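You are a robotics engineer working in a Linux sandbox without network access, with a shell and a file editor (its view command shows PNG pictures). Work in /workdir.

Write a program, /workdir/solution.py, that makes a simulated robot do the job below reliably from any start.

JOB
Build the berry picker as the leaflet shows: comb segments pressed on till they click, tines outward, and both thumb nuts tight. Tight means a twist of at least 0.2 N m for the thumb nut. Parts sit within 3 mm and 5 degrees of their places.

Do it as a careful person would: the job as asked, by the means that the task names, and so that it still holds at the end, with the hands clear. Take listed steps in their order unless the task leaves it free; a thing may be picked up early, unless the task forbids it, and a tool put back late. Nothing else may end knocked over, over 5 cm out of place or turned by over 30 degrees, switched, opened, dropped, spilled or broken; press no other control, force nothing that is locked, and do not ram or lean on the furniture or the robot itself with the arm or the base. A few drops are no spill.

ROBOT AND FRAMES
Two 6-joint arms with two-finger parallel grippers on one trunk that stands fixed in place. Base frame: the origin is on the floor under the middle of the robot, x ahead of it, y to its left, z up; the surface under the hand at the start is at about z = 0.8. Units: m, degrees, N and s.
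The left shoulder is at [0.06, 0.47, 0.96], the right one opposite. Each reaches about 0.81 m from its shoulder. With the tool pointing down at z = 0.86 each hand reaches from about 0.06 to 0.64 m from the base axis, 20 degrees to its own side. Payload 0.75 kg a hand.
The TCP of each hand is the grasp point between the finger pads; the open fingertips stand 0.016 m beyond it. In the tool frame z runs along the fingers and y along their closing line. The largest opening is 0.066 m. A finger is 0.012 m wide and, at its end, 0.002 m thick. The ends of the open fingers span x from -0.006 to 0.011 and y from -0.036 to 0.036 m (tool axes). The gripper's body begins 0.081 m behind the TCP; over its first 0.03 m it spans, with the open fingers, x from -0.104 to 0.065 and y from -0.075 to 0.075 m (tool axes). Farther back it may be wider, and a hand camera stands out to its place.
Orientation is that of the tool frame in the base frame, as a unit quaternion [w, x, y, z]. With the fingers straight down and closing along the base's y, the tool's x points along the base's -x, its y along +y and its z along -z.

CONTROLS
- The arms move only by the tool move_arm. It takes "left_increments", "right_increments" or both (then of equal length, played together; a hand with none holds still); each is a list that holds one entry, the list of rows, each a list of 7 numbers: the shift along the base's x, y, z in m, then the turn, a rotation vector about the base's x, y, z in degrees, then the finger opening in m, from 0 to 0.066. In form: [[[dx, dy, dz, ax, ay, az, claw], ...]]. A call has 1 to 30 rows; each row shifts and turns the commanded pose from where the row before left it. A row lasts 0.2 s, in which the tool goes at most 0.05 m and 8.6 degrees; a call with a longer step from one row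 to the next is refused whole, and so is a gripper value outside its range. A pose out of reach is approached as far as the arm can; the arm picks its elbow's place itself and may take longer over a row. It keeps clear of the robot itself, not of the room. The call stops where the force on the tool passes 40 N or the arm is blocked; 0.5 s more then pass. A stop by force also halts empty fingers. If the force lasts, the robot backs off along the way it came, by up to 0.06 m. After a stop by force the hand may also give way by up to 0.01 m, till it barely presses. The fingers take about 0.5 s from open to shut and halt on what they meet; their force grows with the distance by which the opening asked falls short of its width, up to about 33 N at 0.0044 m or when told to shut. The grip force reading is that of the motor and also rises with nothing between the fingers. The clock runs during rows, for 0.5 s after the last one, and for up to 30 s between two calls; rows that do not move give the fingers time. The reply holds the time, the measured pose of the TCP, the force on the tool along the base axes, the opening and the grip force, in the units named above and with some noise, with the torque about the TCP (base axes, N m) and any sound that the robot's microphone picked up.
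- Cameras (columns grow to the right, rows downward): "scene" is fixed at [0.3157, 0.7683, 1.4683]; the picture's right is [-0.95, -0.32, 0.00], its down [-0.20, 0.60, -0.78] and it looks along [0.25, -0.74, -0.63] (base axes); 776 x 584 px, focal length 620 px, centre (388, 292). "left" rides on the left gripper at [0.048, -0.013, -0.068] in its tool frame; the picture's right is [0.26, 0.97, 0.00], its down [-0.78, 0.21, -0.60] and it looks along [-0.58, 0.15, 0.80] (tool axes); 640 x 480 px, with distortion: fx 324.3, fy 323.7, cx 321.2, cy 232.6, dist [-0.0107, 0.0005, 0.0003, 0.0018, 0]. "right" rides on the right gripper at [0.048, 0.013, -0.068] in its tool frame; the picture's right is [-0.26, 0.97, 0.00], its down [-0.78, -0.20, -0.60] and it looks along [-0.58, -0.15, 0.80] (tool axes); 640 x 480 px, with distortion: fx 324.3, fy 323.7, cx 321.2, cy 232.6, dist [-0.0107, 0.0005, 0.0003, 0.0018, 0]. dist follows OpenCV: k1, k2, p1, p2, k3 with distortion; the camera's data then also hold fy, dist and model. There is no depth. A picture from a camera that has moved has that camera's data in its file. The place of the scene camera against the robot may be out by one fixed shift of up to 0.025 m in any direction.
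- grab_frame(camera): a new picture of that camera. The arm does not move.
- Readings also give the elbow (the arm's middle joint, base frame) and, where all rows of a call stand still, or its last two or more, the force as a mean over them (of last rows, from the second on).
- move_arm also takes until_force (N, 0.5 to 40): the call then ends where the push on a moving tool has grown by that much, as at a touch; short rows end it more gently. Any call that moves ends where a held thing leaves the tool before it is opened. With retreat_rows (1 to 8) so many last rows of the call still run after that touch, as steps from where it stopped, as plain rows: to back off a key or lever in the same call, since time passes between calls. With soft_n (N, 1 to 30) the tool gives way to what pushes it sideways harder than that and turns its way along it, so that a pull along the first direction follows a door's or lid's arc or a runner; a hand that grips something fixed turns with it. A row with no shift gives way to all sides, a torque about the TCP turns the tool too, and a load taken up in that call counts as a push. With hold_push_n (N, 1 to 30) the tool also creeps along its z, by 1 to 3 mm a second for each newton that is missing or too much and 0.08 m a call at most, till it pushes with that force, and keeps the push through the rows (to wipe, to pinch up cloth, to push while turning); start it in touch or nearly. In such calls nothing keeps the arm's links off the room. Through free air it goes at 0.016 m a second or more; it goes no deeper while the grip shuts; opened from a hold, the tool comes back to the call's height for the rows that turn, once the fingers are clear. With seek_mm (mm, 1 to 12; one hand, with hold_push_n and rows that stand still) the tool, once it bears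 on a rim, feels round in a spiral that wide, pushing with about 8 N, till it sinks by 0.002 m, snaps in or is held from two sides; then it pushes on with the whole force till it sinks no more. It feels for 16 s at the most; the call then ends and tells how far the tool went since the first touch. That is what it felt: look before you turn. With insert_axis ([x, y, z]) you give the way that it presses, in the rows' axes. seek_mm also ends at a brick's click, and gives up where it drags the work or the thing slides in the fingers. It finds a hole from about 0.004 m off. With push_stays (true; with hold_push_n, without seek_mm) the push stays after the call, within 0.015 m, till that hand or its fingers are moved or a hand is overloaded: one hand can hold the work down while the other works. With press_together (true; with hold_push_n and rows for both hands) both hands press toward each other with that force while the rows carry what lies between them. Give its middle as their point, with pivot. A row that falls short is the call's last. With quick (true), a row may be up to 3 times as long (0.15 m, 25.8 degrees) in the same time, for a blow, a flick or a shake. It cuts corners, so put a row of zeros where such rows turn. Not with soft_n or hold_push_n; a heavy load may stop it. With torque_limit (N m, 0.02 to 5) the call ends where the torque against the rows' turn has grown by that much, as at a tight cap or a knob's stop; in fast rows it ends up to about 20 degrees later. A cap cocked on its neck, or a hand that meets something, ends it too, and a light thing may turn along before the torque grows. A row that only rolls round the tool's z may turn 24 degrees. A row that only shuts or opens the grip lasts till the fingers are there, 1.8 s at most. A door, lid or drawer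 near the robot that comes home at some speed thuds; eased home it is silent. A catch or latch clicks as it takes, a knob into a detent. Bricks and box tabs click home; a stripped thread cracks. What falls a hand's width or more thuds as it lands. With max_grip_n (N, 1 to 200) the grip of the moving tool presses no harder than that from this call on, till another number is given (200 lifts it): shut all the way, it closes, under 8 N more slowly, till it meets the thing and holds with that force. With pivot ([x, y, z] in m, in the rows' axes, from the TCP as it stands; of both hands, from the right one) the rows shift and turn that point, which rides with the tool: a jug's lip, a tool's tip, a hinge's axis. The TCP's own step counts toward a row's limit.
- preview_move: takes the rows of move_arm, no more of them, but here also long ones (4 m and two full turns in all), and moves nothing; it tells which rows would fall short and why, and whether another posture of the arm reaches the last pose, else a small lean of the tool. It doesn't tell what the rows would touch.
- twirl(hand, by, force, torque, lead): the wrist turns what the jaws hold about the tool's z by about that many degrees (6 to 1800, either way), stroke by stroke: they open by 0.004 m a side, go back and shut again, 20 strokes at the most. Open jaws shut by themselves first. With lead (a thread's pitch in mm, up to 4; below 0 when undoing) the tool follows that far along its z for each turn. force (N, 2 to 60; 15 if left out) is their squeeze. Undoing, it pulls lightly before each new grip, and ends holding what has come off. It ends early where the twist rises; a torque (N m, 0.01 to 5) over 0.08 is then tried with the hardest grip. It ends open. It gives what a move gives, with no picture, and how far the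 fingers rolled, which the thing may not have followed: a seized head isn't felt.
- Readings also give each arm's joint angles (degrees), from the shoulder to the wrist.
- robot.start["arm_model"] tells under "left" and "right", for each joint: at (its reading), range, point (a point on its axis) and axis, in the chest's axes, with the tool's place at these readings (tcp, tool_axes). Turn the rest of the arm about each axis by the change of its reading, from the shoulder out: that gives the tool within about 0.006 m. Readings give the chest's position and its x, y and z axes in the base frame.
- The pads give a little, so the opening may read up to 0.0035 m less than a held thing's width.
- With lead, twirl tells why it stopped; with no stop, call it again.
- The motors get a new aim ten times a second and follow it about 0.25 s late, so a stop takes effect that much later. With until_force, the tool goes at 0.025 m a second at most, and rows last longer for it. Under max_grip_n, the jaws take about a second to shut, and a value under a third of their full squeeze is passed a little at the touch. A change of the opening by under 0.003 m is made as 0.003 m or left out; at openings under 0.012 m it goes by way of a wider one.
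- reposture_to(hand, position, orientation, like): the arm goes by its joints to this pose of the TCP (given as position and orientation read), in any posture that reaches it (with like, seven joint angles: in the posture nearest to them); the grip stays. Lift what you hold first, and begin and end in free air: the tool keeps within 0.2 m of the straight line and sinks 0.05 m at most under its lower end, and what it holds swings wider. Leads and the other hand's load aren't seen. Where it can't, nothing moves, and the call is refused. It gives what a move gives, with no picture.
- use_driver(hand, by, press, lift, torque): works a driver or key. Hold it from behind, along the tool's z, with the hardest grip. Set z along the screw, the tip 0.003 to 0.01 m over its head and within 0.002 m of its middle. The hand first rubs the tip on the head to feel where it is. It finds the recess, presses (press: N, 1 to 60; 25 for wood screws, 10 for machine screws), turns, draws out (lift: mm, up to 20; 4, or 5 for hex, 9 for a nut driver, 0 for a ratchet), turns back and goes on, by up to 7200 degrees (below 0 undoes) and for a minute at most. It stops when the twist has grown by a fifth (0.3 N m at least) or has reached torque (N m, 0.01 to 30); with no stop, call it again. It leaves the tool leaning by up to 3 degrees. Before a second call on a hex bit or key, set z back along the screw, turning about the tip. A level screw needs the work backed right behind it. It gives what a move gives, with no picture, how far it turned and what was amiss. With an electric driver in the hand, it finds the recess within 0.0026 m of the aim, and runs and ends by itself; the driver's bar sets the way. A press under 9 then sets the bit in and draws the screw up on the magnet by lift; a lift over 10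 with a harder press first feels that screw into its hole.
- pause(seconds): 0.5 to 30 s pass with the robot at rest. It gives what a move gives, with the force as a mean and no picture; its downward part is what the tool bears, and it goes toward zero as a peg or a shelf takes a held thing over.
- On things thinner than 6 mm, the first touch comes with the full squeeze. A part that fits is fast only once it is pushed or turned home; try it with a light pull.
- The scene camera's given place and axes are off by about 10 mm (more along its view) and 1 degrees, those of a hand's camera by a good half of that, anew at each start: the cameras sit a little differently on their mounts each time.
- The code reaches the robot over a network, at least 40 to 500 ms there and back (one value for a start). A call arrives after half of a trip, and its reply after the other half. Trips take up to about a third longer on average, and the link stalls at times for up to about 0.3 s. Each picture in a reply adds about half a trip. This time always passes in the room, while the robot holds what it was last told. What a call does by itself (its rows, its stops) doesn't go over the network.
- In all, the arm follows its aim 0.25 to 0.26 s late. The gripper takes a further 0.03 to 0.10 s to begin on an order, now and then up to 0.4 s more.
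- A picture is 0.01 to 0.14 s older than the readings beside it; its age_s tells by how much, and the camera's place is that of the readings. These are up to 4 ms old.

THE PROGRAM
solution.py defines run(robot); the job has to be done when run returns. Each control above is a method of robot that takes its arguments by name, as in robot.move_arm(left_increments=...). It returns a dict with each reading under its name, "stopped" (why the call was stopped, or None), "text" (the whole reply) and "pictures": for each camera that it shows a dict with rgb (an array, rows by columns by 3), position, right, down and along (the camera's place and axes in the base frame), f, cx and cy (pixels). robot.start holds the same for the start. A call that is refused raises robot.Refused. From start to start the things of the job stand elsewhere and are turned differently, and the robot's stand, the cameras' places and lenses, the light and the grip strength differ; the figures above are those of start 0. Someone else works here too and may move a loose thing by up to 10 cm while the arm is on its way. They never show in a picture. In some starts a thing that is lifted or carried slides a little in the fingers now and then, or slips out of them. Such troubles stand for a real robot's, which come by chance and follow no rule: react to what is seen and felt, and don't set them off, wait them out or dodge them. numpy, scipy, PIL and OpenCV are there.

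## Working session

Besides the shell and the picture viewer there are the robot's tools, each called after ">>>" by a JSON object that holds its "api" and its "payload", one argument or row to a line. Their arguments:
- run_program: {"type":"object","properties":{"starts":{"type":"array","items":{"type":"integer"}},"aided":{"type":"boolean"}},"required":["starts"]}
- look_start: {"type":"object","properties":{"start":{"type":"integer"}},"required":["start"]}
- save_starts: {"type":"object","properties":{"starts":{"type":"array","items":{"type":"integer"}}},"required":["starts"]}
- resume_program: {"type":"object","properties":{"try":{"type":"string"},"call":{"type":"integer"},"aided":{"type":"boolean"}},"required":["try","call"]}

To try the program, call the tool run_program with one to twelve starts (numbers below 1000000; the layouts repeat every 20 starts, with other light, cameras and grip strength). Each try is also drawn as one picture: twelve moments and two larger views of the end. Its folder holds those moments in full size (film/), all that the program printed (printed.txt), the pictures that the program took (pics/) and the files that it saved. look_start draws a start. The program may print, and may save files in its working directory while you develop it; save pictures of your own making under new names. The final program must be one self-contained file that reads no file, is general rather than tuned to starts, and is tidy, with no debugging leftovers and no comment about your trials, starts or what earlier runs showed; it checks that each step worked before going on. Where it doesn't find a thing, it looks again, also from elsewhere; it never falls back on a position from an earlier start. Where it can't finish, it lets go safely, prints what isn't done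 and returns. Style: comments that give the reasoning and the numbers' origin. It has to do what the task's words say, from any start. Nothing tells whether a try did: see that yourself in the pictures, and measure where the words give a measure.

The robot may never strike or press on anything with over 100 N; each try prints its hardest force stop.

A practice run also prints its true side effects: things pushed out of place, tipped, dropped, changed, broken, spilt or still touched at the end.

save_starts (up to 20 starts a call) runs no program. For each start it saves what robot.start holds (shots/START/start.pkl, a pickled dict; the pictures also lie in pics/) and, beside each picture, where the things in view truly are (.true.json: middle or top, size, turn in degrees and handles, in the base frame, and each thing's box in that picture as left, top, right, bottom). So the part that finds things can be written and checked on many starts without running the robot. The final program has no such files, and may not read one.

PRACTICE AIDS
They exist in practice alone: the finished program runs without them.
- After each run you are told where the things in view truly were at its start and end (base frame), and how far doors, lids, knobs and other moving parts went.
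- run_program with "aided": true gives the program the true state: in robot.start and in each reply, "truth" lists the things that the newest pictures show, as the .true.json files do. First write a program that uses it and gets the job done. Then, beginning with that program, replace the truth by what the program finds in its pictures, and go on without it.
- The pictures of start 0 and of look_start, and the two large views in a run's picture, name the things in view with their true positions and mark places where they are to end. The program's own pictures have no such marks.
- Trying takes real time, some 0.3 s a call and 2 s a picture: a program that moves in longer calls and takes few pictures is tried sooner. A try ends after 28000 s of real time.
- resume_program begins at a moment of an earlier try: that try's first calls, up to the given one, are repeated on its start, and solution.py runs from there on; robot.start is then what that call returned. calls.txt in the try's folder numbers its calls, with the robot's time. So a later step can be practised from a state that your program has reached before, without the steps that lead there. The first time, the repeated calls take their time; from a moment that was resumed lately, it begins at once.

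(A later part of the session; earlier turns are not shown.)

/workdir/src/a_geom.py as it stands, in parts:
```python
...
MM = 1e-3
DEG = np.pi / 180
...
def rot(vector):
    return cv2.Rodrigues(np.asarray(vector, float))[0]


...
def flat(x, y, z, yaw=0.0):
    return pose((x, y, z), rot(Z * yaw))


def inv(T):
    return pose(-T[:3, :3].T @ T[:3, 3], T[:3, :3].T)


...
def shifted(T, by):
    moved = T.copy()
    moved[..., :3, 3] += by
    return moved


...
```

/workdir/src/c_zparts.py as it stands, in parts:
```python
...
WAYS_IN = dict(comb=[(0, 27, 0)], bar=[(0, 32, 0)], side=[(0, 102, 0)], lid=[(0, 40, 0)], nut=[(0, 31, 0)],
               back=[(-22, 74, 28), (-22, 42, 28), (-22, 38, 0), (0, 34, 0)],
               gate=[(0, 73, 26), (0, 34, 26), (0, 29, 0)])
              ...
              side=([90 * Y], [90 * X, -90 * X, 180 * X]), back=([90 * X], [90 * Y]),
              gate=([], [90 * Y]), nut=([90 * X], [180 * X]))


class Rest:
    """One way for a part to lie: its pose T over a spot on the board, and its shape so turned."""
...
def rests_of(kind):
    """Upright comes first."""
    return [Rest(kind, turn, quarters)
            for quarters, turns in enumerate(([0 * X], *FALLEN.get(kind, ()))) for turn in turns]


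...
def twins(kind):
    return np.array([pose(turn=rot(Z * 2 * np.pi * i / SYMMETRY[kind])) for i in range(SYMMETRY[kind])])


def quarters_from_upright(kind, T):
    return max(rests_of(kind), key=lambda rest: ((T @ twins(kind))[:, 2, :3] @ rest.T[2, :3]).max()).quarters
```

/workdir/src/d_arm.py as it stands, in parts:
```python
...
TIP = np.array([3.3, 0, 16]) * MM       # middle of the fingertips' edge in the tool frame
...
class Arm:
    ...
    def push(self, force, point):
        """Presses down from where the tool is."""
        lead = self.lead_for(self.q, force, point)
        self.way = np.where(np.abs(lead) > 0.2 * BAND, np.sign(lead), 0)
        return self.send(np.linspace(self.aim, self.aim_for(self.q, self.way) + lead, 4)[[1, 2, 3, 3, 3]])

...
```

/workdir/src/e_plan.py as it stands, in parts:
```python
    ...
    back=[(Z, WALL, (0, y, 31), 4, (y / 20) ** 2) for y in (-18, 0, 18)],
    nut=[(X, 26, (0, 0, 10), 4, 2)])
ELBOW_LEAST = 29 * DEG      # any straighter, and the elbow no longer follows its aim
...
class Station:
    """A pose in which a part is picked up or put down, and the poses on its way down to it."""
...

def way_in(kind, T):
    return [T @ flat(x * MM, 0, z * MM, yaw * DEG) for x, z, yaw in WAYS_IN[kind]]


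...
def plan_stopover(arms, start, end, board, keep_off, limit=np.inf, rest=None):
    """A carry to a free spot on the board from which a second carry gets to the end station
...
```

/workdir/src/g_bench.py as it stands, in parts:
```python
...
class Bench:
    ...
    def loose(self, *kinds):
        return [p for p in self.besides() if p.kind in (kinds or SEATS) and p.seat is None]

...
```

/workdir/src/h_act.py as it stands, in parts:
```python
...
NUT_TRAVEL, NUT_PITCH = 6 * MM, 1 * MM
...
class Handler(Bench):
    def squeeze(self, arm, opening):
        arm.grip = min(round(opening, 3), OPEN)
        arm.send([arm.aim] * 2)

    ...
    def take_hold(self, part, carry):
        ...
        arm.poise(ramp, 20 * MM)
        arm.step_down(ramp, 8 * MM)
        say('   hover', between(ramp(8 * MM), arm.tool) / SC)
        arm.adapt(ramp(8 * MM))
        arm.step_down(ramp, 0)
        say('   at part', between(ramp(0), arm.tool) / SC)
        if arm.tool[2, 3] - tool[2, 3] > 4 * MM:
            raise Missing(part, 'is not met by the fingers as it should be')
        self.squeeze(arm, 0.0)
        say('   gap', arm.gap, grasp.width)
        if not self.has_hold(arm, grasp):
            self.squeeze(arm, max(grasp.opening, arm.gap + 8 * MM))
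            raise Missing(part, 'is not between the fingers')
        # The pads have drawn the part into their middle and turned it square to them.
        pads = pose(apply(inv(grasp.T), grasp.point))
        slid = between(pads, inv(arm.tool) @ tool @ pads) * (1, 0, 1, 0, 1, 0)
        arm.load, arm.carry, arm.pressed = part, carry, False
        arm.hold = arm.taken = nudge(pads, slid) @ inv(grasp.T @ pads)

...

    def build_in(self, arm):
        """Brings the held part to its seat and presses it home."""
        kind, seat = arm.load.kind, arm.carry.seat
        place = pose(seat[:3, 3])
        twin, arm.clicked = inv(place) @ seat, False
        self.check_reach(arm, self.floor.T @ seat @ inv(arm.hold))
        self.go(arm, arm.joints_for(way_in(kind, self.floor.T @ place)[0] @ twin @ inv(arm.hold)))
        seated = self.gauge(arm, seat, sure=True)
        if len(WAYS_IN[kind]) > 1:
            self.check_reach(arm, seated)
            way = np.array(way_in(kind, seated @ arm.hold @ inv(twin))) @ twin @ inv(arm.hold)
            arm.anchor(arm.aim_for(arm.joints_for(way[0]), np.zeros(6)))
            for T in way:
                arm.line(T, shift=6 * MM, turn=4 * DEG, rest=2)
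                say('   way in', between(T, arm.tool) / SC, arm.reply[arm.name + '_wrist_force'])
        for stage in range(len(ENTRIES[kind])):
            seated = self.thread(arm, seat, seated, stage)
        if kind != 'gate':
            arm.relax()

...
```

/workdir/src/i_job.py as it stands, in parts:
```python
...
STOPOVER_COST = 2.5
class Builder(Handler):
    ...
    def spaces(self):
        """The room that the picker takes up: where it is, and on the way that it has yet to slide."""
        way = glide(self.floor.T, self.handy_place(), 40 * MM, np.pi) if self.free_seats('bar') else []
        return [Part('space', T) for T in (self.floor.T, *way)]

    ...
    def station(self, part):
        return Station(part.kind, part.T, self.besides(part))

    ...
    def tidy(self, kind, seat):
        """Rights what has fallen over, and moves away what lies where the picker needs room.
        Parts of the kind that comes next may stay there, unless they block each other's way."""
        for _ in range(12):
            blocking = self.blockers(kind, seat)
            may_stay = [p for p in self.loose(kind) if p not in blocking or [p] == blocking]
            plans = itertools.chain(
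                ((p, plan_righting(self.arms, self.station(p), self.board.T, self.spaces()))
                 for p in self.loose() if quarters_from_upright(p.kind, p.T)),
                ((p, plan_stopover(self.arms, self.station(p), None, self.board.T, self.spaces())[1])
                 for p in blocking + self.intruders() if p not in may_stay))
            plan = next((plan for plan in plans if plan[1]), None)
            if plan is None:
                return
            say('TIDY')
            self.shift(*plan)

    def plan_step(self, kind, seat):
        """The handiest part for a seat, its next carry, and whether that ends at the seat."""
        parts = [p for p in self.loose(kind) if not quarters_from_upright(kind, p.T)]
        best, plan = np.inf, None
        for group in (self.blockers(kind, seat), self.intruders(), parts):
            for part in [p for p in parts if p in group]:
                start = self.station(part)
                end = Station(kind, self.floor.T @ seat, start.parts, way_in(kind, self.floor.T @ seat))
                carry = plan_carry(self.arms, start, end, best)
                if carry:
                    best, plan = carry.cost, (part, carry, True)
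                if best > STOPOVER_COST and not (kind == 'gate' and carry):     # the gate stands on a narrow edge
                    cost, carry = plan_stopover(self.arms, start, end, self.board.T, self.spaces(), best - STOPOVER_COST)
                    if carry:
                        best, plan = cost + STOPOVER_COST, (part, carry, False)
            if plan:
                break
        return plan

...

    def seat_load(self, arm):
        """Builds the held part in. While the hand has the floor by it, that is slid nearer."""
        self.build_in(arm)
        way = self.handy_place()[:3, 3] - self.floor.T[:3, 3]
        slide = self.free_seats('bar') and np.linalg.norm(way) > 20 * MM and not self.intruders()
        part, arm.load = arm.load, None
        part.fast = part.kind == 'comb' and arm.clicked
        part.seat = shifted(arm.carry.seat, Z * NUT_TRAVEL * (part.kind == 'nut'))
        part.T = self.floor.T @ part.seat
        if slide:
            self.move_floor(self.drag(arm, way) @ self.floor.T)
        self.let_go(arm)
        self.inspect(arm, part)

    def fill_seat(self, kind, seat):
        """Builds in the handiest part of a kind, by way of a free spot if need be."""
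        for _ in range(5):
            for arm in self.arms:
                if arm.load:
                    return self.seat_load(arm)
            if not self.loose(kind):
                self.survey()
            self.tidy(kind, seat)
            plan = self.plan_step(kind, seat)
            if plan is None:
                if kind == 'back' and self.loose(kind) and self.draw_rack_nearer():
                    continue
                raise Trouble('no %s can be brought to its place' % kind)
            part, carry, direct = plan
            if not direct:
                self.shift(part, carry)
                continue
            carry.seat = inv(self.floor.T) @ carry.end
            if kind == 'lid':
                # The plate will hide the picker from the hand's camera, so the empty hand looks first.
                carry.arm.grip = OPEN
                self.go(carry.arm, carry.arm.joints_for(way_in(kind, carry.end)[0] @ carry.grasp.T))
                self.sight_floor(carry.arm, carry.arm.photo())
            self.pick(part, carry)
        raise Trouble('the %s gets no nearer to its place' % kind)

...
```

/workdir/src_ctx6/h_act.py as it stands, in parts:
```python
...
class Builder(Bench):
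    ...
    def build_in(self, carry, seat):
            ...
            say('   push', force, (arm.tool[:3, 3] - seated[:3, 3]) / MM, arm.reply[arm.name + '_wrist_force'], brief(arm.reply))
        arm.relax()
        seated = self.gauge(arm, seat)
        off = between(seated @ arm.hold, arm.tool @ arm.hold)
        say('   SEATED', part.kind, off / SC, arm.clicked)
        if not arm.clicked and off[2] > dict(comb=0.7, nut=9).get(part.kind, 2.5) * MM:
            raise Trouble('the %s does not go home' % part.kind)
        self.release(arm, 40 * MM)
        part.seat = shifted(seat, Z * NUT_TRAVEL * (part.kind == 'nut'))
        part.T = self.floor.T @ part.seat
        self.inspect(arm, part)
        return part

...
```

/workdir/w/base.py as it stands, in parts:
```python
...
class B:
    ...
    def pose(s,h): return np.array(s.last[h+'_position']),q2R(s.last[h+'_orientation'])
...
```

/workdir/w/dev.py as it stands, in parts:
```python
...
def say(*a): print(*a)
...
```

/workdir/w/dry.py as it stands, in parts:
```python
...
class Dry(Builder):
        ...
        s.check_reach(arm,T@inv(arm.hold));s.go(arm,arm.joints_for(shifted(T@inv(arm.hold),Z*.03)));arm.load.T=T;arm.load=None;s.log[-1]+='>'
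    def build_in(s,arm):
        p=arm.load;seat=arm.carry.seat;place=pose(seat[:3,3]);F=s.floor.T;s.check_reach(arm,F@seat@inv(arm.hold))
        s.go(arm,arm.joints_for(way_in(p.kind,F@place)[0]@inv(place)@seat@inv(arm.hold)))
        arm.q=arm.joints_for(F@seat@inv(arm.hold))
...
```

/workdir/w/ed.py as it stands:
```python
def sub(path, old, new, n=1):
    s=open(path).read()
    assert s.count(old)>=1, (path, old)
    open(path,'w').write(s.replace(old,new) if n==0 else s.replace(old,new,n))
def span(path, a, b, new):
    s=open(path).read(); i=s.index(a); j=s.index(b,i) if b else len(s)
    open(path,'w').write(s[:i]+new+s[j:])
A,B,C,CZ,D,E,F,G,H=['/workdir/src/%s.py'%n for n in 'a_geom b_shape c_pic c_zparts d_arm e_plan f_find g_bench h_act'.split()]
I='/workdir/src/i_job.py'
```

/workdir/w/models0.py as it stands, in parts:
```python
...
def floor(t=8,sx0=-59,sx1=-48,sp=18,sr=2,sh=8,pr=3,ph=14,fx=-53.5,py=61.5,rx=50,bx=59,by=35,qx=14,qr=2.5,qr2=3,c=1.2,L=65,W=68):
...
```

```bash
cd /workdir/w && cut -c1-200 ../runs/034_start96/log.txt | head; sed -n 360,512p ../runs/032_start95/log.txt | grep -v "pic " | cut -c1-170 | head -75; sed -n 492,512p ../runs/032_start95/log.txt | cut -c1-250
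```

```text
restored /workdir/runs/033_start96/ck_234.pkl
  [pic 0 call 237]
   fit floor 0.49 n750/1057 [-0.4  1.4  0.3 -0.1  0.1 -0.7]
   push 12 [-56.24 -40.36  31.31] [-1.5, -2.3, 20.5] time_s: 472.2
   push 16 [-56.6  -40.62  27.26] [4.7, 6.1, 25.1] time_s: 473.9 | heard: snap
   ON TOP right 0 True [ 0.47  0.13 -0.14]
  [pic 1 call 246]
TRUTH floor [-2.  3. -1.] [('comb', -54.7, -44.6, 10.0, 0, 0), ('comb', -55.0, -26.6, 10.0, 0, 0), ('comb', -54.0, 27.4, 10.0, 0, 0), ('comb', -54.3, 45.4, 10.0, 0, 0), ('comb', -54.4, -8.6, 10.0, 0, 
   INSPECT side 0.56 0.56 n112 [0.03 0.07 0.22 0.06 0.06 0.1 ] [ 0.1   0.34  0.34  0.31 -0.    0.13]
TRUTH floor [-43. -42.   2.] [('bar', -54.0, 0.9, 10.0, 0, 0), ('side', 0.2, 62.0, 10.0, 0, 0), ('comb', -54.5, -25.8, 10.0, 0, 0), ('comb', -53.9, 46.3, 10.0, 0, 1), ('c
CHECKPOINT 299 side 14:47:29 cpu 101 t 562.3 511.4
carry side left 7.3 lean 35 [0.08 0.22 0.01] [-0.04 -0.1   0.01]
   fit side 0.72 n105/105 [-0.6  0.2 -0.1 -0.   0.1  0. ]
   fit side 0.71 n91/91 [-0.1  0.1 -0.   0.1  0.   0. ]
   hover [-0.01  0.03 -0.3  -0.08 -0.2   0.19]
   at part [-0.07 -0.43 -0.03  0.06  0.15  0.02]
   gap 0.0125 0.013000000000000001
   fit held side 0.68 n55/55 [ 0.1 -0.1  0.1  0.  -0.1 -0.2]
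   fit held side 0.70 n55/55 [ 0.1 -0.1 -0.   0.  -0.1 -0.1]
   fit floor 0.52 n381/417 [ 0.8  0.3 -0.2  0.2 -0.1  0.1]
   hover [-1.05 -0.08 -2.5 ] [ 0.36  0.2  -0.22]
   fit held side 0.70 n55/55 [ 0.1 -0.1  0.   0.  -0.1 -0.2]
   fit floor 0.59 n354/373 [-0.4  0.3 -0.4  0.2 -0.   0.1]
   miss [[-0.7, -0.2, -2.3]]
   ENTRY side 0 loops 1 sunk [[2.6, -1.5, 10.2]] [2.4, -3.8, 4.6] time_s: 593.3
   fit held side 0.65 n56/56 [ 0.4 -0.5  0.4  0.2 -0.6 -0.7]
   fit floor 0.58 n297/330 [-0.4  0.5 -0.2  0.1 -0.1 -0.1]
   CHECK [[1.8, -0.7, 10.0]]
   hover [-0.57 -0.29  0.87] [-0.14  0.34  0.1 ]
   fit held side 0.65 n56/56 [ 0.4 -0.3  0.3  0.1 -0.6 -0.6]
   fit floor 0.73 n171/189 [ 0.  -0.3 -0.   0.  -0.1 -0. ]
   miss [[-0.6, 0.4, 0.6]]
   ENTRY side 0 loops 1 sunk [[0.4, 0.3, 3.6]] [0.1, 2.0, 7.8] time_s: 604.4
   fit held side 0.64 n56/56 [ 0.5 -0.3  0.5  0.1 -0.8 -0.4]
   fit floor 0.64 n136/148 [ 0.1  0.4 -0.   0.  -0.1  0.1]
   CHECK [[0.4, 0.5, 3.2]]
   seat [-0.38 -2.25  9.46] [-2.2, -2.4, 12.6] time_s: 608.0
   fit held side 0.64 n57/57 [ 0.1  0.2  0.2 -0.  -0.4  0.5]
   fit floor 0.53 n124/134 [ 0.3 -3.3 -0.2  0.  -0.1  0. ]
   SEATED side [-0.66  1.    9.64]
   hover [-0.51 -0.34  0.57] [-0.25 -0.12  0.14]
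   fit held side 0.69 n57/57 [ 0.2 -0.1  0.3  0.1 -0.4 -0. ]
   fit floor 0.61 n166/183 [-0.4  3.2  0.   0.  -0.   0.1]
   miss [[-0.8, 0.1, 0.0]]
   ENTRY side 1 loops 1 sunk [[0.0, -0.2, 4.1]] [0.9, 0.3, 8.8] time_s: 619.9
   fit held side 0.63 n57/57 [ 0.3 -0.1  0.5  0.  -0.7 -0.1]
   fit floor 0.64 n135/146 [ 0.9  0.3 -0.1  0.  -0.1  0.1]
   CHECK [[0.9, 0.0, 3.5]]
   seat [-0.82 -2.11  9.29] [-1.4, -3.7, 13.5] time_s: 623.5
   fit held side 0.61 n56/56 [-0.   0.5  0.2 -0.1 -0.4  0.8]
   fit floor 0.54 n120/130 [ 0.2 -3.4 -0.2  0.  -0.  -0.1]
   SEATED side [-0.85  1.34  9.41]
   hover [-0.25 -0.24  0.56] [-0.13  0.08 -0.06]
   fit held side 0.64 n56/56 [ 0.1  0.2  0.3 -0.1 -0.5  0.4]
   fit floor 0.70 n167/182 [-0.1  3.   0.1  0.  -0.1  0.1]
   miss [[-0.5, 0.7, 0.0]]
   ENTRY side 2 loops 1 sunk [[0.4, -0.4, 4.2]] [-4.4, 4.4, 4.4] time_s: 633.5
   fit held side 0.61 n55/55 [ 0.2  0.1  0.5 -0.  -0.7  0.3]
   fit floor 0.63 n128/137 [ 0.5  0.  -0.1  0.  -0.   0.2]
   CHECK [[1.0, -0.2, 3.8]]
   seat [-0.35 -2.23  9.24] [-1.1, -4.8, 14.1] time_s: 637.1
   fit held side 0.59 n56/56 [-0.2  0.6  0.2 -0.2 -0.4  1.1]
   fit floor 0.59 n115/123 [ 0.7 -2.3 -0.2  0.  -0.1 -0. ]
   SEATED side [-0.88  0.21  9.48]
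   hover [-0.3  -0.68  0.16] [-0.09 -0.06 -0.2 ]
   fit held side 0.65 n56/56 [ 0.1  0.   0.4  0.  -0.5  0.1]
   fit floor 0.74 n167/185 [-0.   2.4  0.2  0.  -0.1  0.2]
   miss [[-1.1, -1.2, -0.3]]
   hover [-0.4  -0.3   0.29] [-0.21 -0.06  0.01]
   fit held side 0.68 n57/57 [ 0.1 -0.1  0.4  0.1 -0.5 -0.1]
   fit floor 0.72 n154/173 [ 0.5  0.7 -0.   0.  -0.1  0.4]
   miss [[-1.1, -1.4, 0.4]]
   hover [-0.58 -0.05 -0.98] [0.25 0.06 0.07]
   fit held side 0.68 n57/57 [ 0.1 -0.2  0.4  0.1 -0.5 -0.2]
   fit floor 0.73 n159/174 [ 0.4  0.3  0.   0.  -0.1  0.3]
   miss [[-1.2, -0.8, -1.0]]
   hover [-0.68 -0.36 -0.78] [ 0.04  0.12 -0.06]
   fit held side 0.67 n57/57 [ 0.1 -0.2  0.4  0.1 -0.5 -0.3]
   fit floor 0.74 n166/180 [ 0.4  0.6  0.1  0.  -0.1  0.3]
   miss [[-1.2, -1.1, -0.9]]
   ENTRY side 3 loops 4 sunk [[-0.1, 1.2, 4.2]] [0.8, -9.1, 7.0] time_s: 659.6
   fit held side 0.63 n57/57 [ 0.2 -0.1  0.6  0.  -0.7 -0. ]
   fit floor 0.73 n130/140 [ 0.6  0.3  0.   0.  -0.1  0.4]
  [pic 109 call 399]
   fit held side 0.67 n57/57 [ 0.  -0.1  0.5  0.  -0.5  0. ]
   fit floor 0.73 n131/140 [ 0.7 -0.2  0.1  0.  -0.1  0.3]
   CHECK [[1.2, 0.2, 3.6]]
   seat [-0.4   0.31 -0.43] [-1.2, -0.9, 5.7] time_s: 700.1
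  [pic 110 call 402]
   fit held side 0.70 n58/58 [ 0.  -0.1  0.5  0.1 -0.5 -0.1]
   fit floor 0.81 n99/114 [ 0.4 -1.6 -0.2  0.  -0.1  0.1]
   SEATED side [-0.67  1.99 -0.24]
  [pic 111 call 406]
   fit floor 0.56 n328/387 [-0.   1.6  0.1  0.1 -0.   0.1]
   INSPECT side 0.65 0.68 n103 [-0.07  0.    0.21 -0.03  0.15 -0.07] [-0.04 -0.31  0.27 -0.33  0.09 -0.1 ]
TRUTH floor [-36. -39.   5.] [('bar', -54.1, 0.7, 10.0, 0, 0), ('side', -0.7, 61.3, 10.0, 0, 0), ('side', -0.3, -61.2, 10.0, 0, 0), ('comb', -55.2, -26.9, 10.0, 0, 0), ('comb', -53.9, 45.2, 10.0, 0, 1), ('comb', -54.8, -45.0, 10.0, 0, 1), ('comb', -5
CHECKPOINT 406 side 14:57:47 cpu 131 t 707.7 511.4
carry back right 2.9 lean 20 [ 0.13 -0.25  0.01] [-0.15  0.08  0.  ]
  [pic 112 call 410]
   fit back 0.81 n71/71 [ 0.3 -0.2  0.  -0.  -0.   0. ]
  [pic 113 call 412]
   fit back 0.66 n94/94 [ 0.1  0.2 -0.2  0.   0.  -0. ]
   hover [ 1.75 -0.27 -0.48 -0.09 -0.1  -0.22]
   at part [-0.9   0.13  0.35 -0.1  -0.21 -0.06]
```

```bash
cd /workdir && for d in runs/032_*; do echo "${d#runs/}: $(grep -h 'carry gate' $d/log.txt | cut -c12-30) $(grep -h 'SEATED gate' $d/log.txt | cut -c16-) $(grep -h 'INSPECT gate' $d/log.txt | cut -c17-80) $(grep -A1 'INSPECT gate' $d/log.txt | grep -o "('gate[^)]*)") end $(grep TRUTH $d/log.txt | grep -o "('gate[^)]*)" | tail -1)"; done; cat src/f_find.py | head -140
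```

```text
032_start82: right 0.0 lean 0 [  [ 0.33 -0.24 -1.76] 0.53 0.55 n149 [-2.43  1.35 -1.05  0.37  1.12 -0.04] [-2.65  1.3 ('gate', -29.0, -1.0, 19.0, 179, 0) end ('gate', -29.1, -1.5, 19.0, 180, 2)
032_start83: right 0.0 lean 0 [  [ 0.71 -0.91 -1.32] 0.67 0.69 n150 [-2.19  0.76 -1.06  0.01  1.21  0.03] [-2.37  0.7 ('gate', -29.0, -1.0, 19.0, 180, 0) end ('gate', -29.0, -1.5, 19.0, -180, 0)
032_start86: right 1.9 lean 15 [ [ 0.79 -0.4  -2.16] 0.67 0.67 n155 [ 0.48 -0.13 -0.16  0.15 -0.4   0.15] [ 0.54 -0.1 ('gate', -29.0, 0.0, 19.0, 0, 0) end ('gate', -29.1, -0.6, 19.0, 0, 0)
032_start88: right 0.1 lean 5 [  [ 0.51  0.63 -1.1 ] 0.61 0.61 n148 [-1.44 -1.25 -0.44  0.11  0.36  0.09] [-1.55 -1.2 ('gate', -29.0, 0.5, 19.0, -180, 0) end ('gate', -28.1, 0.5, 19.0, -180, 3)
032_start89: right 0.0 lean 0 [  [ 0.05  0.08 -0.47] 0.58 0.59 n155 [-0.74  0.46  0.02 -0.23  0.81 -0.07] [-0.79  0.4 ('gate', -30.0, -0.5, 19.0, -180, 0) end ('gate', -30.0, 0.5, 19.0, -180, 0)
032_start90: right 3.3 lean 20 [ [-1.41 -0.11 -0.59] 0.59 0.58 n154 [ 0.05 -1.14  0.26 -0.07 -0.17  0.19] [ 0.03 -1.1 ('gate', -31.1, -1.4, 19.0, 0, 0) end ('gate', -31.0, -1.2, 19.0, -1, 3)
032_start91: right 0.0 lean 0 [  [ 0.34 -0.25  0.32] 0.68 0.69 n152 [-1.46  0.74 -0.81  0.16  0.86 -0.3 ] [-1.61  0.7 ('gate', -29.0, -1.0, 19.0, 180, 0) end ('gate', -30.0, -1.6, 19.0, -180, 0)
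032_start94: right 0.0 lean 0 [  [-0.92 -1.84 -0.22] 0.61 0.62 n142 [-0.15 -0.57  0.95 -0.15 -0.62 -0.28] [-0.25 -0.5 ('gate', -31.0, -0.1, 19.0, 0, 1) end ('gate', -29.0, 0.0, 19.0, 0, 3)
032_start95: right 3.7 lean 20 [ [0.17 0.15 0.08] 0.63 0.63 n152 [ 1.7  -1.05 -0.51 -0.13 -0.71  0.31] [ 1.82 -1.0 ('gate', -29.2, -1.5, 19.0, 0, 0) end ('gate', -28.1, -1.0, 19.0, 0, 3)
032_start96: right 0.0 lean 0 [  [1.03 0.4  1.5 ] 0.57 0.61 n158 [-3.94  1.15 -1.02  0.84  3.19 -0.61] [-4.2   1.2 ('gate', -28.0, -1.4, 21.0, 180, 3) end ('gate', -29.6, -0.2, 19.0, -180, 0)
032_start97: right 1.1 lean 10 [ [-1.24  0.51  1.54] 0.65 0.66 n153 [ 0.73 -0.29  0.04  0.09 -1.31  0.1 ] [ 0.78 -0.2 ('gate', -31.0, -0.5, 19.0, 0, 0) end ('gate', -31.2, -0.9, 19.0, 0, 4)
032_start98: right 0.0 lean 0 [  [-1.15 -0.02 -1.15] 0.61 0.61 n154 [-0.73  0.78 -0.03 -0.12  1.03  0.16] [-0.8   0.7 ('gate', -31.0, -0.5, 19.0, -180, 0) end ('gate', -31.0, -3.0, 19.0, 180, 0)

# ---------------------------------------------------------------------------
# Searching: pictures are laid onto level planes, where the top edges of an
# upright part look the same from everywhere and can be matched by a stencil.
# ---------------------------------------------------------------------------
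CELL = 2 * MM
HEADINGS = np.arange(16) * np.pi / 8


@functools.lru_cache(None)
def stencil(shape):
    """A shape's edges from straight above: points, the headings out of the shape, and their stuff."""
    eye = Z * 100.0
    points, out, _, seen = shape.outline(eye)
    keep = seen & (np.abs(shape.tangents[:, 2]) < 0.3) & (shape.stuff != HOLE) & ~shape.hides(points, eye)
    if WOOD in shape.stuff:
        keep &= shape.stuff != METAL    # the floor's pegs are too fine for the cells
    keep = np.flatnonzero(keep)[::max(keep.sum() // 60, 1)]
    return points[keep], np.arctan2(out[keep, 1], out[keep, 0]), shape.stuff[keep]


class Overhead:
    """Several pictures of a square or oblong of the work frame."""

    def __init__(self, pictures, middle, half):
        axes = [np.arange(m - h, m + h, CELL) for m, h in zip(middle, half)]
        self.grid = np.stack(np.meshgrid(*axes, indexing='ij'), -1)
        self.pictures, self.known = pictures, {}

    def edges(self, level, stuff):
        """For each heading and cell, how much the pictures show an edge of that stuff there."""
        if (level, stuff) not in self.known:
            points = np.dstack([self.grid, np.full(self.grid.shape[:2], level)])
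            total = np.zeros((len(HEADINGS), *points.shape[:2]), np.float32)
            weights = np.full(points.shape[:2], 0.02, np.float32)
            for picture in self.pictures:
                local = apply(inv(picture.camera), points)
                pixels = picture.project(local)
                steep = (picture.camera[2, 3] - level) / np.linalg.norm(local, axis=2)
                weight = np.float32(steep ** 3 * (picture.shows(pixels, 6) & (local[..., 2] > 0.03) & (steep > 0.45)))
                column, row, columns, rows = cv2.boundingRect(np.uint8(weight > 0))
                if min(rows, columns) > 2:
                    box = np.s_[row:row + rows, column:column + columns]
                    total[:, box[0], box[1]] += weight[box] * edges_by_heading(picture.sample(pixels[box]), stuff)
                    weights += weight
            self.known[level, stuff] = np.uint8(255 * total / weights)
        return self.known[level, stuff]

    def shown_in(self, colour, points):
        """The largest share of the points that any one picture shows in a colour."""
        most = 0
        for picture in self.pictures:
            pixels = picture.project(apply(inv(picture.camera), points))
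            u, v, _ = hues(picture.sample(pixels[None])[0])
            suits = {BOARD: (u < -0.03) & (v - u > 0.14), RED: u > 0.3, YELLOW: v - u > 0.2}[colour]
            most = max(most, np.mean(picture.shows(pixels) & suits))
        return most

    def may_be_slot(self, T):
        """Along a rack's slot the board is hidden on both sides."""
        return all(self.shown_in(BOARD, apply(T, np.linspace((-35, y, 6), (35, y, 6), 15) * MM)) < 0.3 for y in (-13, 13))

    def has_its_colour(self, kind, T):
        """The edges of the board and the table might pass for those of a plain plate."""
        shape = SHAPES[kind]
        return kind not in SLOTS or self.shown_in(shape.stuff[0], apply(T, (shape.probes[::9] + shape.middle) / 2)) > 0.5

    def search(self, shape, height, most, symmetry=1):
        """The likeliest poses of a shape that stands at a height, the best first, with their scores."""
        points, headings, stuff = stencil(shape)
        levels = np.round((points[:, 2] + height) / (3 * MM)) * 3 * MM
        rim = int(np.linalg.norm(points[:, :2], axis=1).max() / CELL) + 1
        maps = {key: np.pad(self.edges(*key), ((0, 0), (rim, rim), (rim, rim))) for key in set(zip(levels, stuff))}
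        # Each of the outline's four sides has to be there, or any long edge would pass for a part.
        sides = np.where(stuff == TINE, 4, np.rint(headings / (np.pi / 2)) % 4)
        sides = [np.flatnonzero(sides == side) for side in np.unique(sides)]
        rows, columns = self.grid.shape[:2]
        best, best_yaw = np.zeros((2, rows, columns), np.float32)
        for yaw in np.arange(0, 360 / symmetry, 3) * DEG:
            cells = np.rint((points @ rot(Z * yaw).T)[:, :2] / CELL).astype(int) + rim
            bins = np.rint((headings + yaw) / HEADINGS[1]).astype(int) % len(HEADINGS)
            score = np.ones((rows, columns), np.float32)
            for side in sides:
                total = np.zeros((rows, columns), np.uint16)
                for i in side:
                    total += maps[levels[i], stuff[i]][bins[i], cells[i, 0]:, cells[i, 1]:][:rows, :columns]
                score *= total * np.float32(0.9 / 255 / len(side)) + np.float32(0.1)
            best_yaw[score > best] = yaw
            best = np.maximum(best, score)
        best, found = best ** (1 / len(sides)), []
        for _ in range(most):
            cell = np.unravel_index(best.argmax(), best.shape)
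            found.append((best[cell], flat(*self.grid[cell], height, best_yaw[cell])))
            cv2.circle(best, (int(cell[1]), int(cell[0])), int(11 * MM / CELL), 0, -1)
        return found


def edges_by_heading(colour, stuff):
    u, v, light = hues(colour)
    if stuff == BLACK:      # a comb's head is about as bright as the board, but grey instead of green
        green = (v - u) / 2
        board = np.clip(np.percentile(green, 75), 0.09, 0.2)
        filled = soft(np.abs(green + 0.125 - board), 0.06, 0.025) * soft(light, 5.5, 5.3) * soft(np.abs(u), 0.25, 0.15)
    elif stuff == RED:      # a wall's top often borders on its own flank
        filled = soft(u, 0.35, 0.55)
    along_x, along_y = (cv2.Sobel(colour, cv2.CV_32F, *order) / 8 for order in ((0, 1), (1, 0)))
    xx, yy, xy = (along_x ** 2).sum(2), (along_y ** 2).sum(2), (along_x * along_y).sum(2)
    heading = 0.5 * np.arctan2(2 * xy, xx - yy)
    contrast = (xx + yy) / (4.0 + 0.06 * colour.mean(2)) ** 2
    rows, columns = np.indices(heading.shape, np.float32)

    def beside(image):
        return (cv2.remap(image, columns + step * np.sin(heading), rows + step * np.cos(heading),
                          cv2.INTER_LINEAR, borderMode=cv2.BORDER_REPLICATE) for step in (-1.5, 1.5))
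    agree = np.cos(heading - np.float32(HEADINGS)[:, None, None])
    if stuff in (BLACK, RED):
        behind, ahead = beside(np.float32(filled))
        suits = np.where(agree > 0, behind * (1 - 0.4 * ahead), ahead * (1 - 0.4 * behind))
        contrast *= 4
    else:
        behind, ahead = beside(colour)
        suits = np.where(agree > 0, likeness(stuff, behind, ahead), likeness(stuff, ahead, behind))
    return contrast / (1 + contrast) * suits * soft(np.abs(agree), 0.86, 0.97)


def resting(shape, T, parts):
    """The pose in which a shape settles from T: on the table, on the parts, or across their edges."""
    T = flat(*T[:2, 3], 0, yaw_of(T))
    points = np.vstack([np.linspace(corners, np.roll(corners, 2, 0), 12).reshape(-1, 3) for corners in shape.corners]
                       + [shape.probes])
    ground = np.full(len(points), SHAPES['board'].low[2])
    for part in parts:
        if np.linalg.norm(apply(part.T, part.shape.middle) - apply(T, shape.middle)) < part.shape.span + shape.span:
            ground = np.maximum(ground, part.shape.heights(part.T, apply(T, points)))
    # Its middle sinks as low as it can, by a shift and two tilts, with no point underground.
    lift = np.c_[np.ones(len(points)), points[:, 1], -points[:, 0]]
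    z, *tilt = linprog((1, 0, 0), -lift, points[:, 2] - ground, bounds=(-0.5, 0.5)).x
    return nudge(T, np.r_[0, 0, z, tilt, 0])
```

```bash
cd /workdir && grep "TRUTH\|CHECKP\|Trying" runs/032_start98/log.txt | tail -14 | sed -e "s/\(TRUTH floor [^]]*\]\).*\(('gate[^)]*)\).*/\1 \2/" | cut -c1-150; grep "STROKE\|truth" runs/032_start98/log.txt | cut -c1-170 | sed -n '1,200p' | awk 'NR%4<2' | head -60
```

```text
TRUTH floor [-1.  3.  1.] [('bar', -55.0, -0.0, 10.0, 0, 0), ('side', -1.1, -61.0, 10.0, -1, 0), ('side', 0.1, 62.0, 10.0, 0, 0), ('back', 58.0, 1.0, 
CHECKPOINT 368 back 14:52:29 cpu 145 t 542.1 643.4
TRUTH floor [-1.  3.  1.] ('gate', -31.0, -0.5, 19.0, -180, 0)
CHECKPOINT 397 gate 14:54:41 cpu 152 t 542.1 691.0
TRUTH floor [-1.  3.  1.] ('gate', -31.0, -0.5, 19.0, -180, 0)
CHECKPOINT 434 lid 14:57:30 cpu 167 t 542.1 753.7
TRUTH floor [-2.  3.  1.] ('gate', -31.0, -0.5, 19.0, -180, 0)
CHECKPOINT 458 nut 14:59:23 cpu 174 t 542.1 788.1
TRUTH floor [ 0. 10.  5.] ('gate', -31.3, -2.3, 19.0, 179, 1)
CHECKPOINT 636 tight 15:26:58 cpu 183 t 1074.7 796.1
TRUTH floor [-1.  9.  4.] ('gate', -30.2, -1.9, 19.0, 180, 1)
CHECKPOINT 661 nut 15:29:03 cpu 192 t 1079.1 1111.1
TRUTH floor [-3.  3.  0.] ('gate', -31.0, -3.0, 19.0, 180, 0)
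CHECKPOINT 800 tight 15:47:25 cpu 209 t 1079.1 1357.0
      truth [([0.434, 0.02, 0.909], 138.0, 0)] [([0.423, -0.042], -89.0)]
   STROKE total 0.75 peak 0.14 32.9 time_s: 830.9
      truth [([0.434, 0.02, 0.908], -132.0, 0)] [([0.423, -0.042], -89.0)]
   STROKE total 1.22 peak 0.00 33.5 time_s: 858.1
      truth [([0.433, 0.024, 0.908], 56.0, 0)] [([0.425, -0.038], -86.0)]
   STROKE total 1.97 peak 0.01 33.0 time_s: 885.1
      truth [([0.433, 0.024, 0.907], 149.0, 0)] [([0.425, -0.038], -86.0)]
   STROKE total 2.72 peak 0.06 32.8 time_s: 913.2
      truth [([0.433, 0.024, 0.906], -120.0, 0)] [([0.425, -0.038], -86.0)]
   STROKE total 3.47 peak 0.06 33.3 time_s: 940.7
      truth [([0.432, 0.025, 0.905], -28.0, 0)] [([0.425, -0.037], -86.0)]
   STROKE total 4.22 peak 0.03 33.0 time_s: 968.3
      truth [([0.432, 0.026, 0.905], 63.0, 0)] [([0.425, -0.037], -86.0)]
   STROKE total 4.97 peak 0.05 32.8 time_s: 1004.6
      truth [([0.432, 0.026, 0.904], 155.0, 0)] [([0.425, -0.036], -85.0)]
   STROKE total 5.72 peak 0.04 32.9 time_s: 1040.2
      truth [([0.431, 0.027, 0.903], -114.0, 0)] [([0.425, -0.035], -85.0)]
   STROKE total 6.17 peak 0.33 32.5 time_s: 1070.0
      truth [([0.431, 0.027, 0.903], 113.0, 0)] [([0.425, -0.035], -85.0)]
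      truth [([0.431, 0.026, 0.903], 112.0, 0), ([0.44, -0.097, 0.908], -70.0, 0)] [([0.424, -0.036], -86.0)]
   STROKE total 1.00 peak 0.05 32.8 time_s: 1153.8
      truth [([0.431, 0.025, 0.903], 112.0, 0), ([0.439, -0.098, 0.907], -70.0, 0)] [([0.424, -0.037], -86.0)]
   STROKE total 2.00 peak 0.03 33.2 time_s: 1186.4
      truth [([0.432, 0.024, 0.903], 112.0, 0), ([0.439, -0.099, 0.906], -70.0, 0)] [([0.424, -0.038], -87.0)]
   STROKE total 3.00 peak 0.04 33.0 time_s: 1220.0
      truth [([0.432, 0.023, 0.903], 111.0, 0), ([0.438, -0.1, 0.905], -71.0, 0)] [([0.423, -0.039], -87.0)]
   STROKE total 4.00 peak 0.02 33.2 time_s: 1253.6
      truth [([0.432, 0.021, 0.903], 110.0, 0), ([0.437, -0.102, 0.904], -73.0, 0)] [([0.423, -0.041], -88.0)]
   STROKE total 5.00 peak 0.08 33.3 time_s: 1296.5
      truth [([0.432, 0.02, 0.903], 109.0, 0), ([0.434, -0.103, 0.903], -73.0, 0)] [([0.422, -0.042], -89.0)]
   STROKE total 6.00 peak 0.20 33.0 time_s: 1339.6
      truth [([0.433, 0.019, 0.903], 109.0, 0), ([0.433, -0.104, 0.903], 96.0, 0)] [([0.422, -0.042], -90.0)]
```

```bash
cd /workdir/w && grep -h "slipped out" ../runs/0{28,29,30,31,32}_*/log.txt | sort | uniq -c; cat t54.py; cat ../src/b_shape.py | sed -n 1,155p
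```

```text
      1 Trying again: the bar has slipped out of the fingers
      1 Trying again: the lid has slipped out of the fingers
      1 Trying again: the nut has slipped out of the fingers
      1 Trying again: the side has slipped out of the fingers
# dry righting
from dry import *
rng=np.random.default_rng(int(sys.argv[2]))
for kind in sys.argv[1].split(','):
  for rest in rests_of(kind)[1:]:
    for lay in rng.choice(20,2):
        b=dry(lay);t0=time.time()
        for k in SEATS:
            if k==kind: break
            for seat in b.free_seats(k):
                if not b.loose(k): b.parts.append(Part(k,seat))
                p=b.loose(k)[0];p.seat=p.T=seat
        if kind not in('comb',): b.move_floor(b.handy_place())
        p=b.loose(kind)[rng.integers(len(b.loose(kind)))]
        for _ in range(500):
            T=flat(*(p.T[:2,3]+rng.normal(size=2)*.05),0,rng.uniform(0,6.3))@rest.T
            if room(p.shape,T,[q for q in b.besides(p) if q.kind!='board'])>.003 and T[0,3]>-.17 and abs(T[1,3])<.37: break
        p.T=T
        try: b.fill_seat(kind,b.free_seats(kind)[0])
        except Trouble as e: b.log.append('!!%s'%e)
        print(kind,(rotvec(rest.T)/DEG).round(),lay,T[:2,3],'left',quarters_from_upright(kind,p.T),' '.join(b.log),round(time.time()-t0),flush=True)

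# ---------------------------------------------------------------------------
# Models of the parts: points along their edges, and convex solids that hide
# edges from a camera and that the hand has to keep clear of.
# ---------------------------------------------------------------------------
WOOD, RED, YELLOW, BLACK, METAL, HOLE, BOARD, TINE = range(8)
# How much an edge counts in a fit. Bright metal mirrors its ground, which shifts its outline.
TRUST = np.array([1, 1, 1, 1, 0.7, 1, 1, 0.06])


class Shape:
    """Built in mm, kept in m."""

    def __init__(self):
        self.rows, self.solids, self.corners = [], [], []

    def edge(self, a, b, n1, n2, stuff, pitch=3.0, radius=0.0, count=None):
        """An edge between faces with normals n1 and n2, or (radius) a round bar's flank."""
        a, b = np.array(a, float), np.array(b, float)
        count = count or max(2, int(round(np.linalg.norm(b - a) / pitch)))
        for s in (np.arange(count) + 0.7) / (count + 0.4):
            self.rows.append([*(a + s * (b - a)) * MM, *unit(b - a), *n1, *n2, radius * MM, stuff])

    def ring(self, centre, axis, radius, stuff, count=12):
        """A rim: of a cylinder's end that faces along axis, or of a hole."""
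        u = unit(np.cross(axis, X if abs(axis[0]) < 0.9 else Y))
        for angle in (np.arange(count) + 0.5) * 2 * np.pi / count:
            out = rot(np.array(axis) * angle) @ u
            self.rows.append([*(centre + radius * out) * MM, *np.cross(axis, out), *axis,
                              *(axis if stuff == HOLE else out), 0, stuff])
            if stuff == HOLE:
                self.rows[-1][9:12] = out

    def solid(self, outline, axis, low, high):
        """A convex prism; outline runs anticlockwise round the axis (0, 1 or 2)."""
        u, v, w = np.roll(np.eye(3), -axis - 1, axis=0)
        ring = np.array(outline, float) @ [u, v]
        normals = unit(np.cross(np.roll(ring, -1, axis=0) - ring, w))
        self.solids.append((np.vstack([normals, w, -w]),
                            np.r_[(normals * ring).sum(1), high, -low] * MM))
        self.corners.append(np.vstack([ring + low * w, ring + high * w]) * MM)

    def prism(self, outline, axis, low, high, stuff, pieces=None, pitch=3.0):
        """A prism with its edges; pieces splits an outline that is not convex."""
        u, v, w = np.roll(np.eye(3), -axis - 1, axis=0)
        ring = np.array(outline, float) @ [u, v]
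        normals = unit(np.cross(np.roll(ring, -1, axis=0) - ring, w))
        for i, (a, b) in enumerate(zip(ring, np.roll(ring, -1, axis=0))):
            self.edge(a + low * w, b + low * w, normals[i], -w, stuff, pitch)
            self.edge(a + high * w, b + high * w, normals[i], w, stuff, pitch)
            if np.cross(normals[i - 1], normals[i]) @ w > 0:
                self.edge(a + low * w, a + high * w, normals[i - 1], normals[i], stuff, pitch)
        for piece in pieces or [outline]:
            self.solid(piece, axis, low, high)

    def box(self, xs, ys, zs, stuff, pitch=3.0):
        outline = [(xs[0], ys[0]), (xs[1], ys[0]), (xs[1], ys[1]), (xs[0], ys[1])]
        self.prism(outline, 2, *zs, stuff, pitch=pitch)

    def bar(self, centre, axis, low, high, radius, stuff, pitch=3.0, cone=0.0):
        """A round bar along an axis; its last stretch of length cone tapers."""
        u, v, w = np.roll(np.eye(3), -axis - 1, axis=0)
        c = centre[0] * u + centre[1] * v
        for side in (-1, 1):
            self.edge(c + low * w, c + (high - cone) * w, w, w, stuff, pitch, side * radius)
        angles = np.arange(8) * np.pi / 4
        self.solid(np.c_[np.cos(angles), np.sin(angles)] * radius + centre, axis, low, high)

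    def lump(self, corners, stuff, pitch=3.0):
        """The convex body round some corners."""
        corners = np.array(corners, float)
        hull = ConvexHull(corners)
        normals = hull.equations[:, :3]
        for i, k in itertools.product(range(len(normals)), range(3)):
            j = hull.neighbors[i, k]
            if i < j and normals[i] @ normals[j] < 0.95:
                self.edge(*corners[np.delete(hull.simplices[i], k)], normals[i], normals[j], stuff, pitch)
        self.solids.append((normals, -hull.equations[:, 3] * MM))
        self.corners.append(corners * MM)

    def add(self, other, T):
        rows = np.array(other.rows)
        turned = (rows[:, :12].reshape(-1, 4, 3) @ T[:3, :3].T).reshape(-1, 12)
        turned[:, :3] += T[:3, 3]
        self.rows += np.c_[turned, rows[:, 12:]].tolist()
        self.solids += [(n @ T[:3, :3].T, b + n @ T[:3, :3].T @ T[:3, 3]) for n, b in other.solids]
        self.corners += [apply(T, c) for c in other.corners]

    def done(self):
        rows = np.array(self.rows)
        self.points, self.tangents = rows[:, 0:3], rows[:, 3:6]
        self.n1, self.n2, self.radius = rows[:, 6:9], rows[:, 9:12], rows[:, 12]
        self.stuff = rows[:, 13].astype(int)
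        # All solids get the same number of faces, so that they are tested in one go.
        most = max(len(b) for _, b in self.solids)
        self.faces = np.array([np.resize(n, (most, 3)) for n, _ in self.solids])
        self.offsets = np.array([np.resize(b, most) for _, b in self.solids])
        self.hull = np.vstack(self.corners)
        self.probes = np.vstack([self.hull, (self.points + np.cross(self.tangents, (0.6, 0.64, 0.48))
                                             * self.radius[:, None])[::2]])
        self.low, self.high = self.hull.min(0), self.hull.max(0)
        self.middle, self.span = (self.low + self.high) / 2, np.linalg.norm(self.high - self.low) / 2
        return self

    def outline(self, eye):
        """Edge points as seen from eye: place, way out of the part, and whether
        the point is on the outline (else on a crease) and faces the eye at all."""
        view = unit(eye - self.points)
        across = unit(np.cross(self.tangents, view))
        points = self.points + across * self.radius[:, None]
        f1, f2 = (self.n1 * view).sum(1), (self.n2 * view).sum(1)
        is_round, is_hole = self.radius != 0, self.stuff == HOLE
        out = np.where(is_round[:, None], across * np.sign(self.radius)[:, None], self.n1 + self.n2)
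        out[is_hole] = self.n2[is_hole]
        rim = is_round | is_hole | (np.minimum(f1, f2) < 0)
        seen = np.where(is_hole, f1 > 0.3, is_round | (np.maximum(f1, f2) > 0.03))
        return points, across * np.sign((across * out).sum(1))[:, None], rim, seen

    def hides(self, points, eye, slack=0.3 * MM):
        """Which of the lines from points to eye pass through the part."""
        start = np.einsum('sfk,nk->nsf', self.faces, points) - self.offsets + slack
        end = self.faces @ eye - self.offsets + slack
        with np.errstate(divide='ignore', invalid='ignore'):
            cross = start / (start - end)
        enter = np.where(start > 0, np.where(end < 0, cross, 2.0), 0.0).max(2)
        leave = np.where((start <= 0) & (end > 0), cross, 1.0).min(2)
        return (enter < leave).any(1)

    def heights(self, T, points):
        """How high the part at pose T reaches where the points lie, seen from above."""
        normals = self.faces @ T[:3, :3].T
        slack = self.offsets + normals @ T[:3, 3] - np.einsum('sfk,nk->nsf', normals[..., :2], points[:, :2])
        upward = normals[..., 2]
        tops = np.where(upward > 0.01, slack / np.maximum(upward, 0.01), np.inf).min(2)
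        return np.where((upward * tops[..., None] < slack + 1e-6).all(2), tops, -np.inf).max(1)

    def distance(self, points, far):
        """About how far the nearest of the points lies outside the part, up to far."""
        points = points[((points > self.low - far) & (points < self.high + far)).all(1)]
        return (self.faces @ points.T - self.offsets[..., None]).max(1).min(initial=far)


def clearance(a, A, b, B, far=20 * MM):
    """About how far shape a at pose A is from shape b at pose B, up to far."""
    D = inv(A) @ B
    if np.linalg.norm(apply(D, b.middle) - a.middle) > a.span + b.span + far:
        return far
    return min(a.distance(apply(D, b.probes), far), b.distance(apply(inv(D), a.probes), far))



def overlap(a, A, b, B):
    """Whether the two shapes would have to pass through each other."""
    cores = apply(inv(A) @ B, [corners.mean(0) for corners in b.corners])
    return clearance(a, A, b, B) < -3 * MM or a.distance(cores, 1 * MM) < -1 * MM
```

```bash
cd /workdir/w && python - <<'E'
from ed import *
sub(CZ,"""def quarters_from_upright(kind, T):
    return max(rests_of(kind), key=lambda rest: ((T @ twins(kind))[:, 2, :3] @ rest.T[2, :3]).max()).quarters
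""","""def rest_of(part):
    \"\"\"Which of these ways a part lies.\"\"\"
    return max(rests_of(part.kind), key=lambda rest: ((part.T @ twins(part.kind))[:, 2, :3] @ rest.T[2, :3]).max())
""")
sub(CZ,"""              gate=([], [90 * Y]), nut=([90 * X], [180 * X]))
""","""              gate=([], [90 * Y]), nut=([90 * X], [180 * X]))
# A fallen gate is not righted, but laid into its notches as it is, and swings down by itself.
LAID_FLAT = pose(Z * 48 * MM, rot(-90 * DEG * Y)) @ pose(-Z * 48 * MM)
""")
sub(E,"""    nut=[(X, 26, (0, 0, 10), 4, 2)])""","""    gate=[(Z, 51.9, (0, y, 26), 0.5, (y / 20) ** 2) for y in (-20, 0, 20)],
    nut=[(X, 26, (0, 0, 10), 4, 2)])""")
sub(I,"if quarters_from_upright(p.kind, p.T)),","if rest_of(p).quarters),")
sub(I,"""        parts = [p for p in self.loose(kind) if not quarters_from_upright(kind, p.T)]
""","""        parts = [p for p in self.loose(kind) if kind == 'gate' or not rest_of(p).quarters]
""")
sub(I,"""                start = self.station(part)
                end = Station(kind, self.floor.T @ seat, start.parts, way_in(kind, self.floor.T @ seat))
""","""                start, rest = self.station(part), rest_of(part)
                turn = LAID_FLAT if rest.quarters else np.eye(4)
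                end = Station(kind, self.floor.T @ seat @ turn, start.parts, way_in(kind, self.floor.T @ seat, turn))
""")
sub(I,"""                    cost, carry = plan_stopover(self.arms, start, end, self.board.T, self.spaces(), best - STOPOVER_COST)
""","""                    cost, carry = plan_stopover(self.arms, start, end, self.board.T, self.spaces(),
                                                best - STOPOVER_COST, rest)
""")
sub(E,"""def way_in(kind, T):
    return [T @ flat(x * MM, 0, z * MM, yaw * DEG) for x, z, yaw in WAYS_IN[kind]]
""","""def way_in(kind, T, rider=np.eye(4)):
    \"\"\"The poses on a part's way to its seat at T, or those of what rides with it.\"\"\"
    return [T @ flat(x * MM, 0, z * MM, yaw * DEG) @ rider for x, z, yaw in WAYS_IN[kind]]
""")
sub(H,"""    def build_in(self, arm):
        \"\"\"Brings the held part to its seat and presses it home.\"\"\"
        kind, seat = arm.load.kind, arm.carry.seat
        place = pose(seat[:3, 3])
""","""    def build_in(self, arm, place):
        \"\"\"Brings the held part to its place on the floor and presses it home.\"\"\"
        kind, seat = arm.load.kind, arm.carry.seat
""")
sub(H,"way_in(kind, self.floor.T @ place)[0] @ twin @ inv(arm.hold)","way_in(kind, self.floor.T @ place, twin @ inv(arm.hold))[0]")
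sub(H,"np.array(way_in(kind, seated @ arm.hold @ inv(twin))) @ twin @ inv(arm.hold)","way_in(kind, seated @ arm.hold @ inv(twin), twin @ inv(arm.hold))")
sub(I,"""    def seat_load(self, arm):
        \"\"\"Builds the held part in. While the hand has the floor by it, that is slid nearer.\"\"\"
        self.build_in(arm)
""","""    def seat_load(self, arm, seat):
        \"\"\"Builds the held part in. While the hand has the floor by it, that is slid nearer.\"\"\"
        self.build_in(arm, seat)
""")
sub(I,"shifted(arm.carry.seat, Z * NUT_TRAVEL","shifted(seat, Z * NUT_TRAVEL")
sub(I,"return self.seat_load(arm)","return self.seat_load(arm, seat)")
sub(I,"way_in(kind, carry.end)[0] @ carry.grasp.T","way_in(kind, carry.end, carry.grasp.T)[0]")
sub(H,"""        self.squeeze(arm, 0.0)
        say('   gap', arm.gap, grasp.width)
""","""        if part.kind == 'gate' and rest_of(part).quarters:
            arm.push(2, TIP)    # its edge is only 4 mm high, so the tips feel for the board
        self.squeeze(arm, 0.0)
        say('   gap', arm.gap, grasp.width)
""")
sub('dry.py',"def build_in(s,arm):\n        p=arm.load;seat=arm.carry.seat;place=pose(seat[:3,3]);","def build_in(s,arm,place):\n        p=arm.load;seat=arm.carry.seat;")
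sub('t54.py',"quarters_from_upright(kind,p.T)","rest_of(p).quarters")
sub('t54.py',"rng.choice(20,2)","rng.choice(20,int(sys.argv[3]))")
E
grep -n quarters_from ../src/*.py; python t54.py gate 1 8 & python t54.py gate 2 8; wait
```

```text
../src/e_plan.py:230:    quarters = quarters_from_upright(start.kind, start.T)Traceback (most recent call last):
  File "/workdir/w/t54.py", line 19, in <module>
    try: b.fill_seat(kind,b.free_seats(kind)[0])
         ~~~~~~~~~~~^^^^^^^^^^^^^^^^^^^^^^^^^^^^
  File "/workdir/src/i_job.py", line 116, in fill_seat
    self.tidy(kind, seat)
    ~~~~~~~~~^^^^^^^^^^^^
  File "/workdir/src/i_job.py", line 50, in tidy
    plan = next((plan for plan in plans if plan[1]), None)
  File "/workdir/src/i_job.py", line 50, in <genexpr>
    plan = next((plan for plan in plans if plan[1]), None)
                                  ^^^^^
  File "/workdir/src/i_job.py", line 46, in <genexpr>
    ((p, plan_righting(self.arms, self.station(p), self.board.T, self.spaces()))
         ~~~~~~~~~~~~~^^^^^^^^^^^^^^^^^^^^^^^^^^^^^^^^^^^^^^^^^^^^^^^^^^^^^^^^^
  File "/workdir/src/e_plan.py", line 230, in plan_righting
    quarters = quarters_from_upright(start.kind, start.T)
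               ^^^^^^^^^^^^^^^^^^^^^
NameError: name 'quarters_from_upright' is not defined
Traceback (most recent call last):
  File "/workdir/w/t54.py", line 19, in <module>
    try: b.fill_seat(kind,b.free_seats(kind)[0])
         ~~~~~~~~~~~^^^^^^^^^^^^^^^^^^^^^^^^^^^^
  File "/workdir/src/i_job.py", line 116, in fill_seat
    self.tidy(kind, seat)
    ~~~~~~~~~^^^^^^^^^^^^
  File "/workdir/src/i_job.py", line 50, in tidy
    plan = next((plan for plan in plans if plan[1]), None)
  File "/workdir/src/i_job.py", line 50, in <genexpr>
    plan = next((plan for plan in plans if plan[1]), None)
                                  ^^^^^
  File "/workdir/src/i_job.py", line 46, in <genexpr>
    ((p, plan_righting(self.arms, self.station(p), self.board.T, self.spaces()))
         ~~~~~~~~~~~~~^^^^^^^^^^^^^^^^^^^^^^^^^^^^^^^^^^^^^^^^^^^^^^^^^^^^^^^^^
  File "/workdir/src/e_plan.py", line 230, in plan_righting
    quarters = quarters_from_upright(start.kind, start.T)
               ^^^^^^^^^^^^^^^^^^^^^
NameError: name 'quarters_from_upright' is not defined
```

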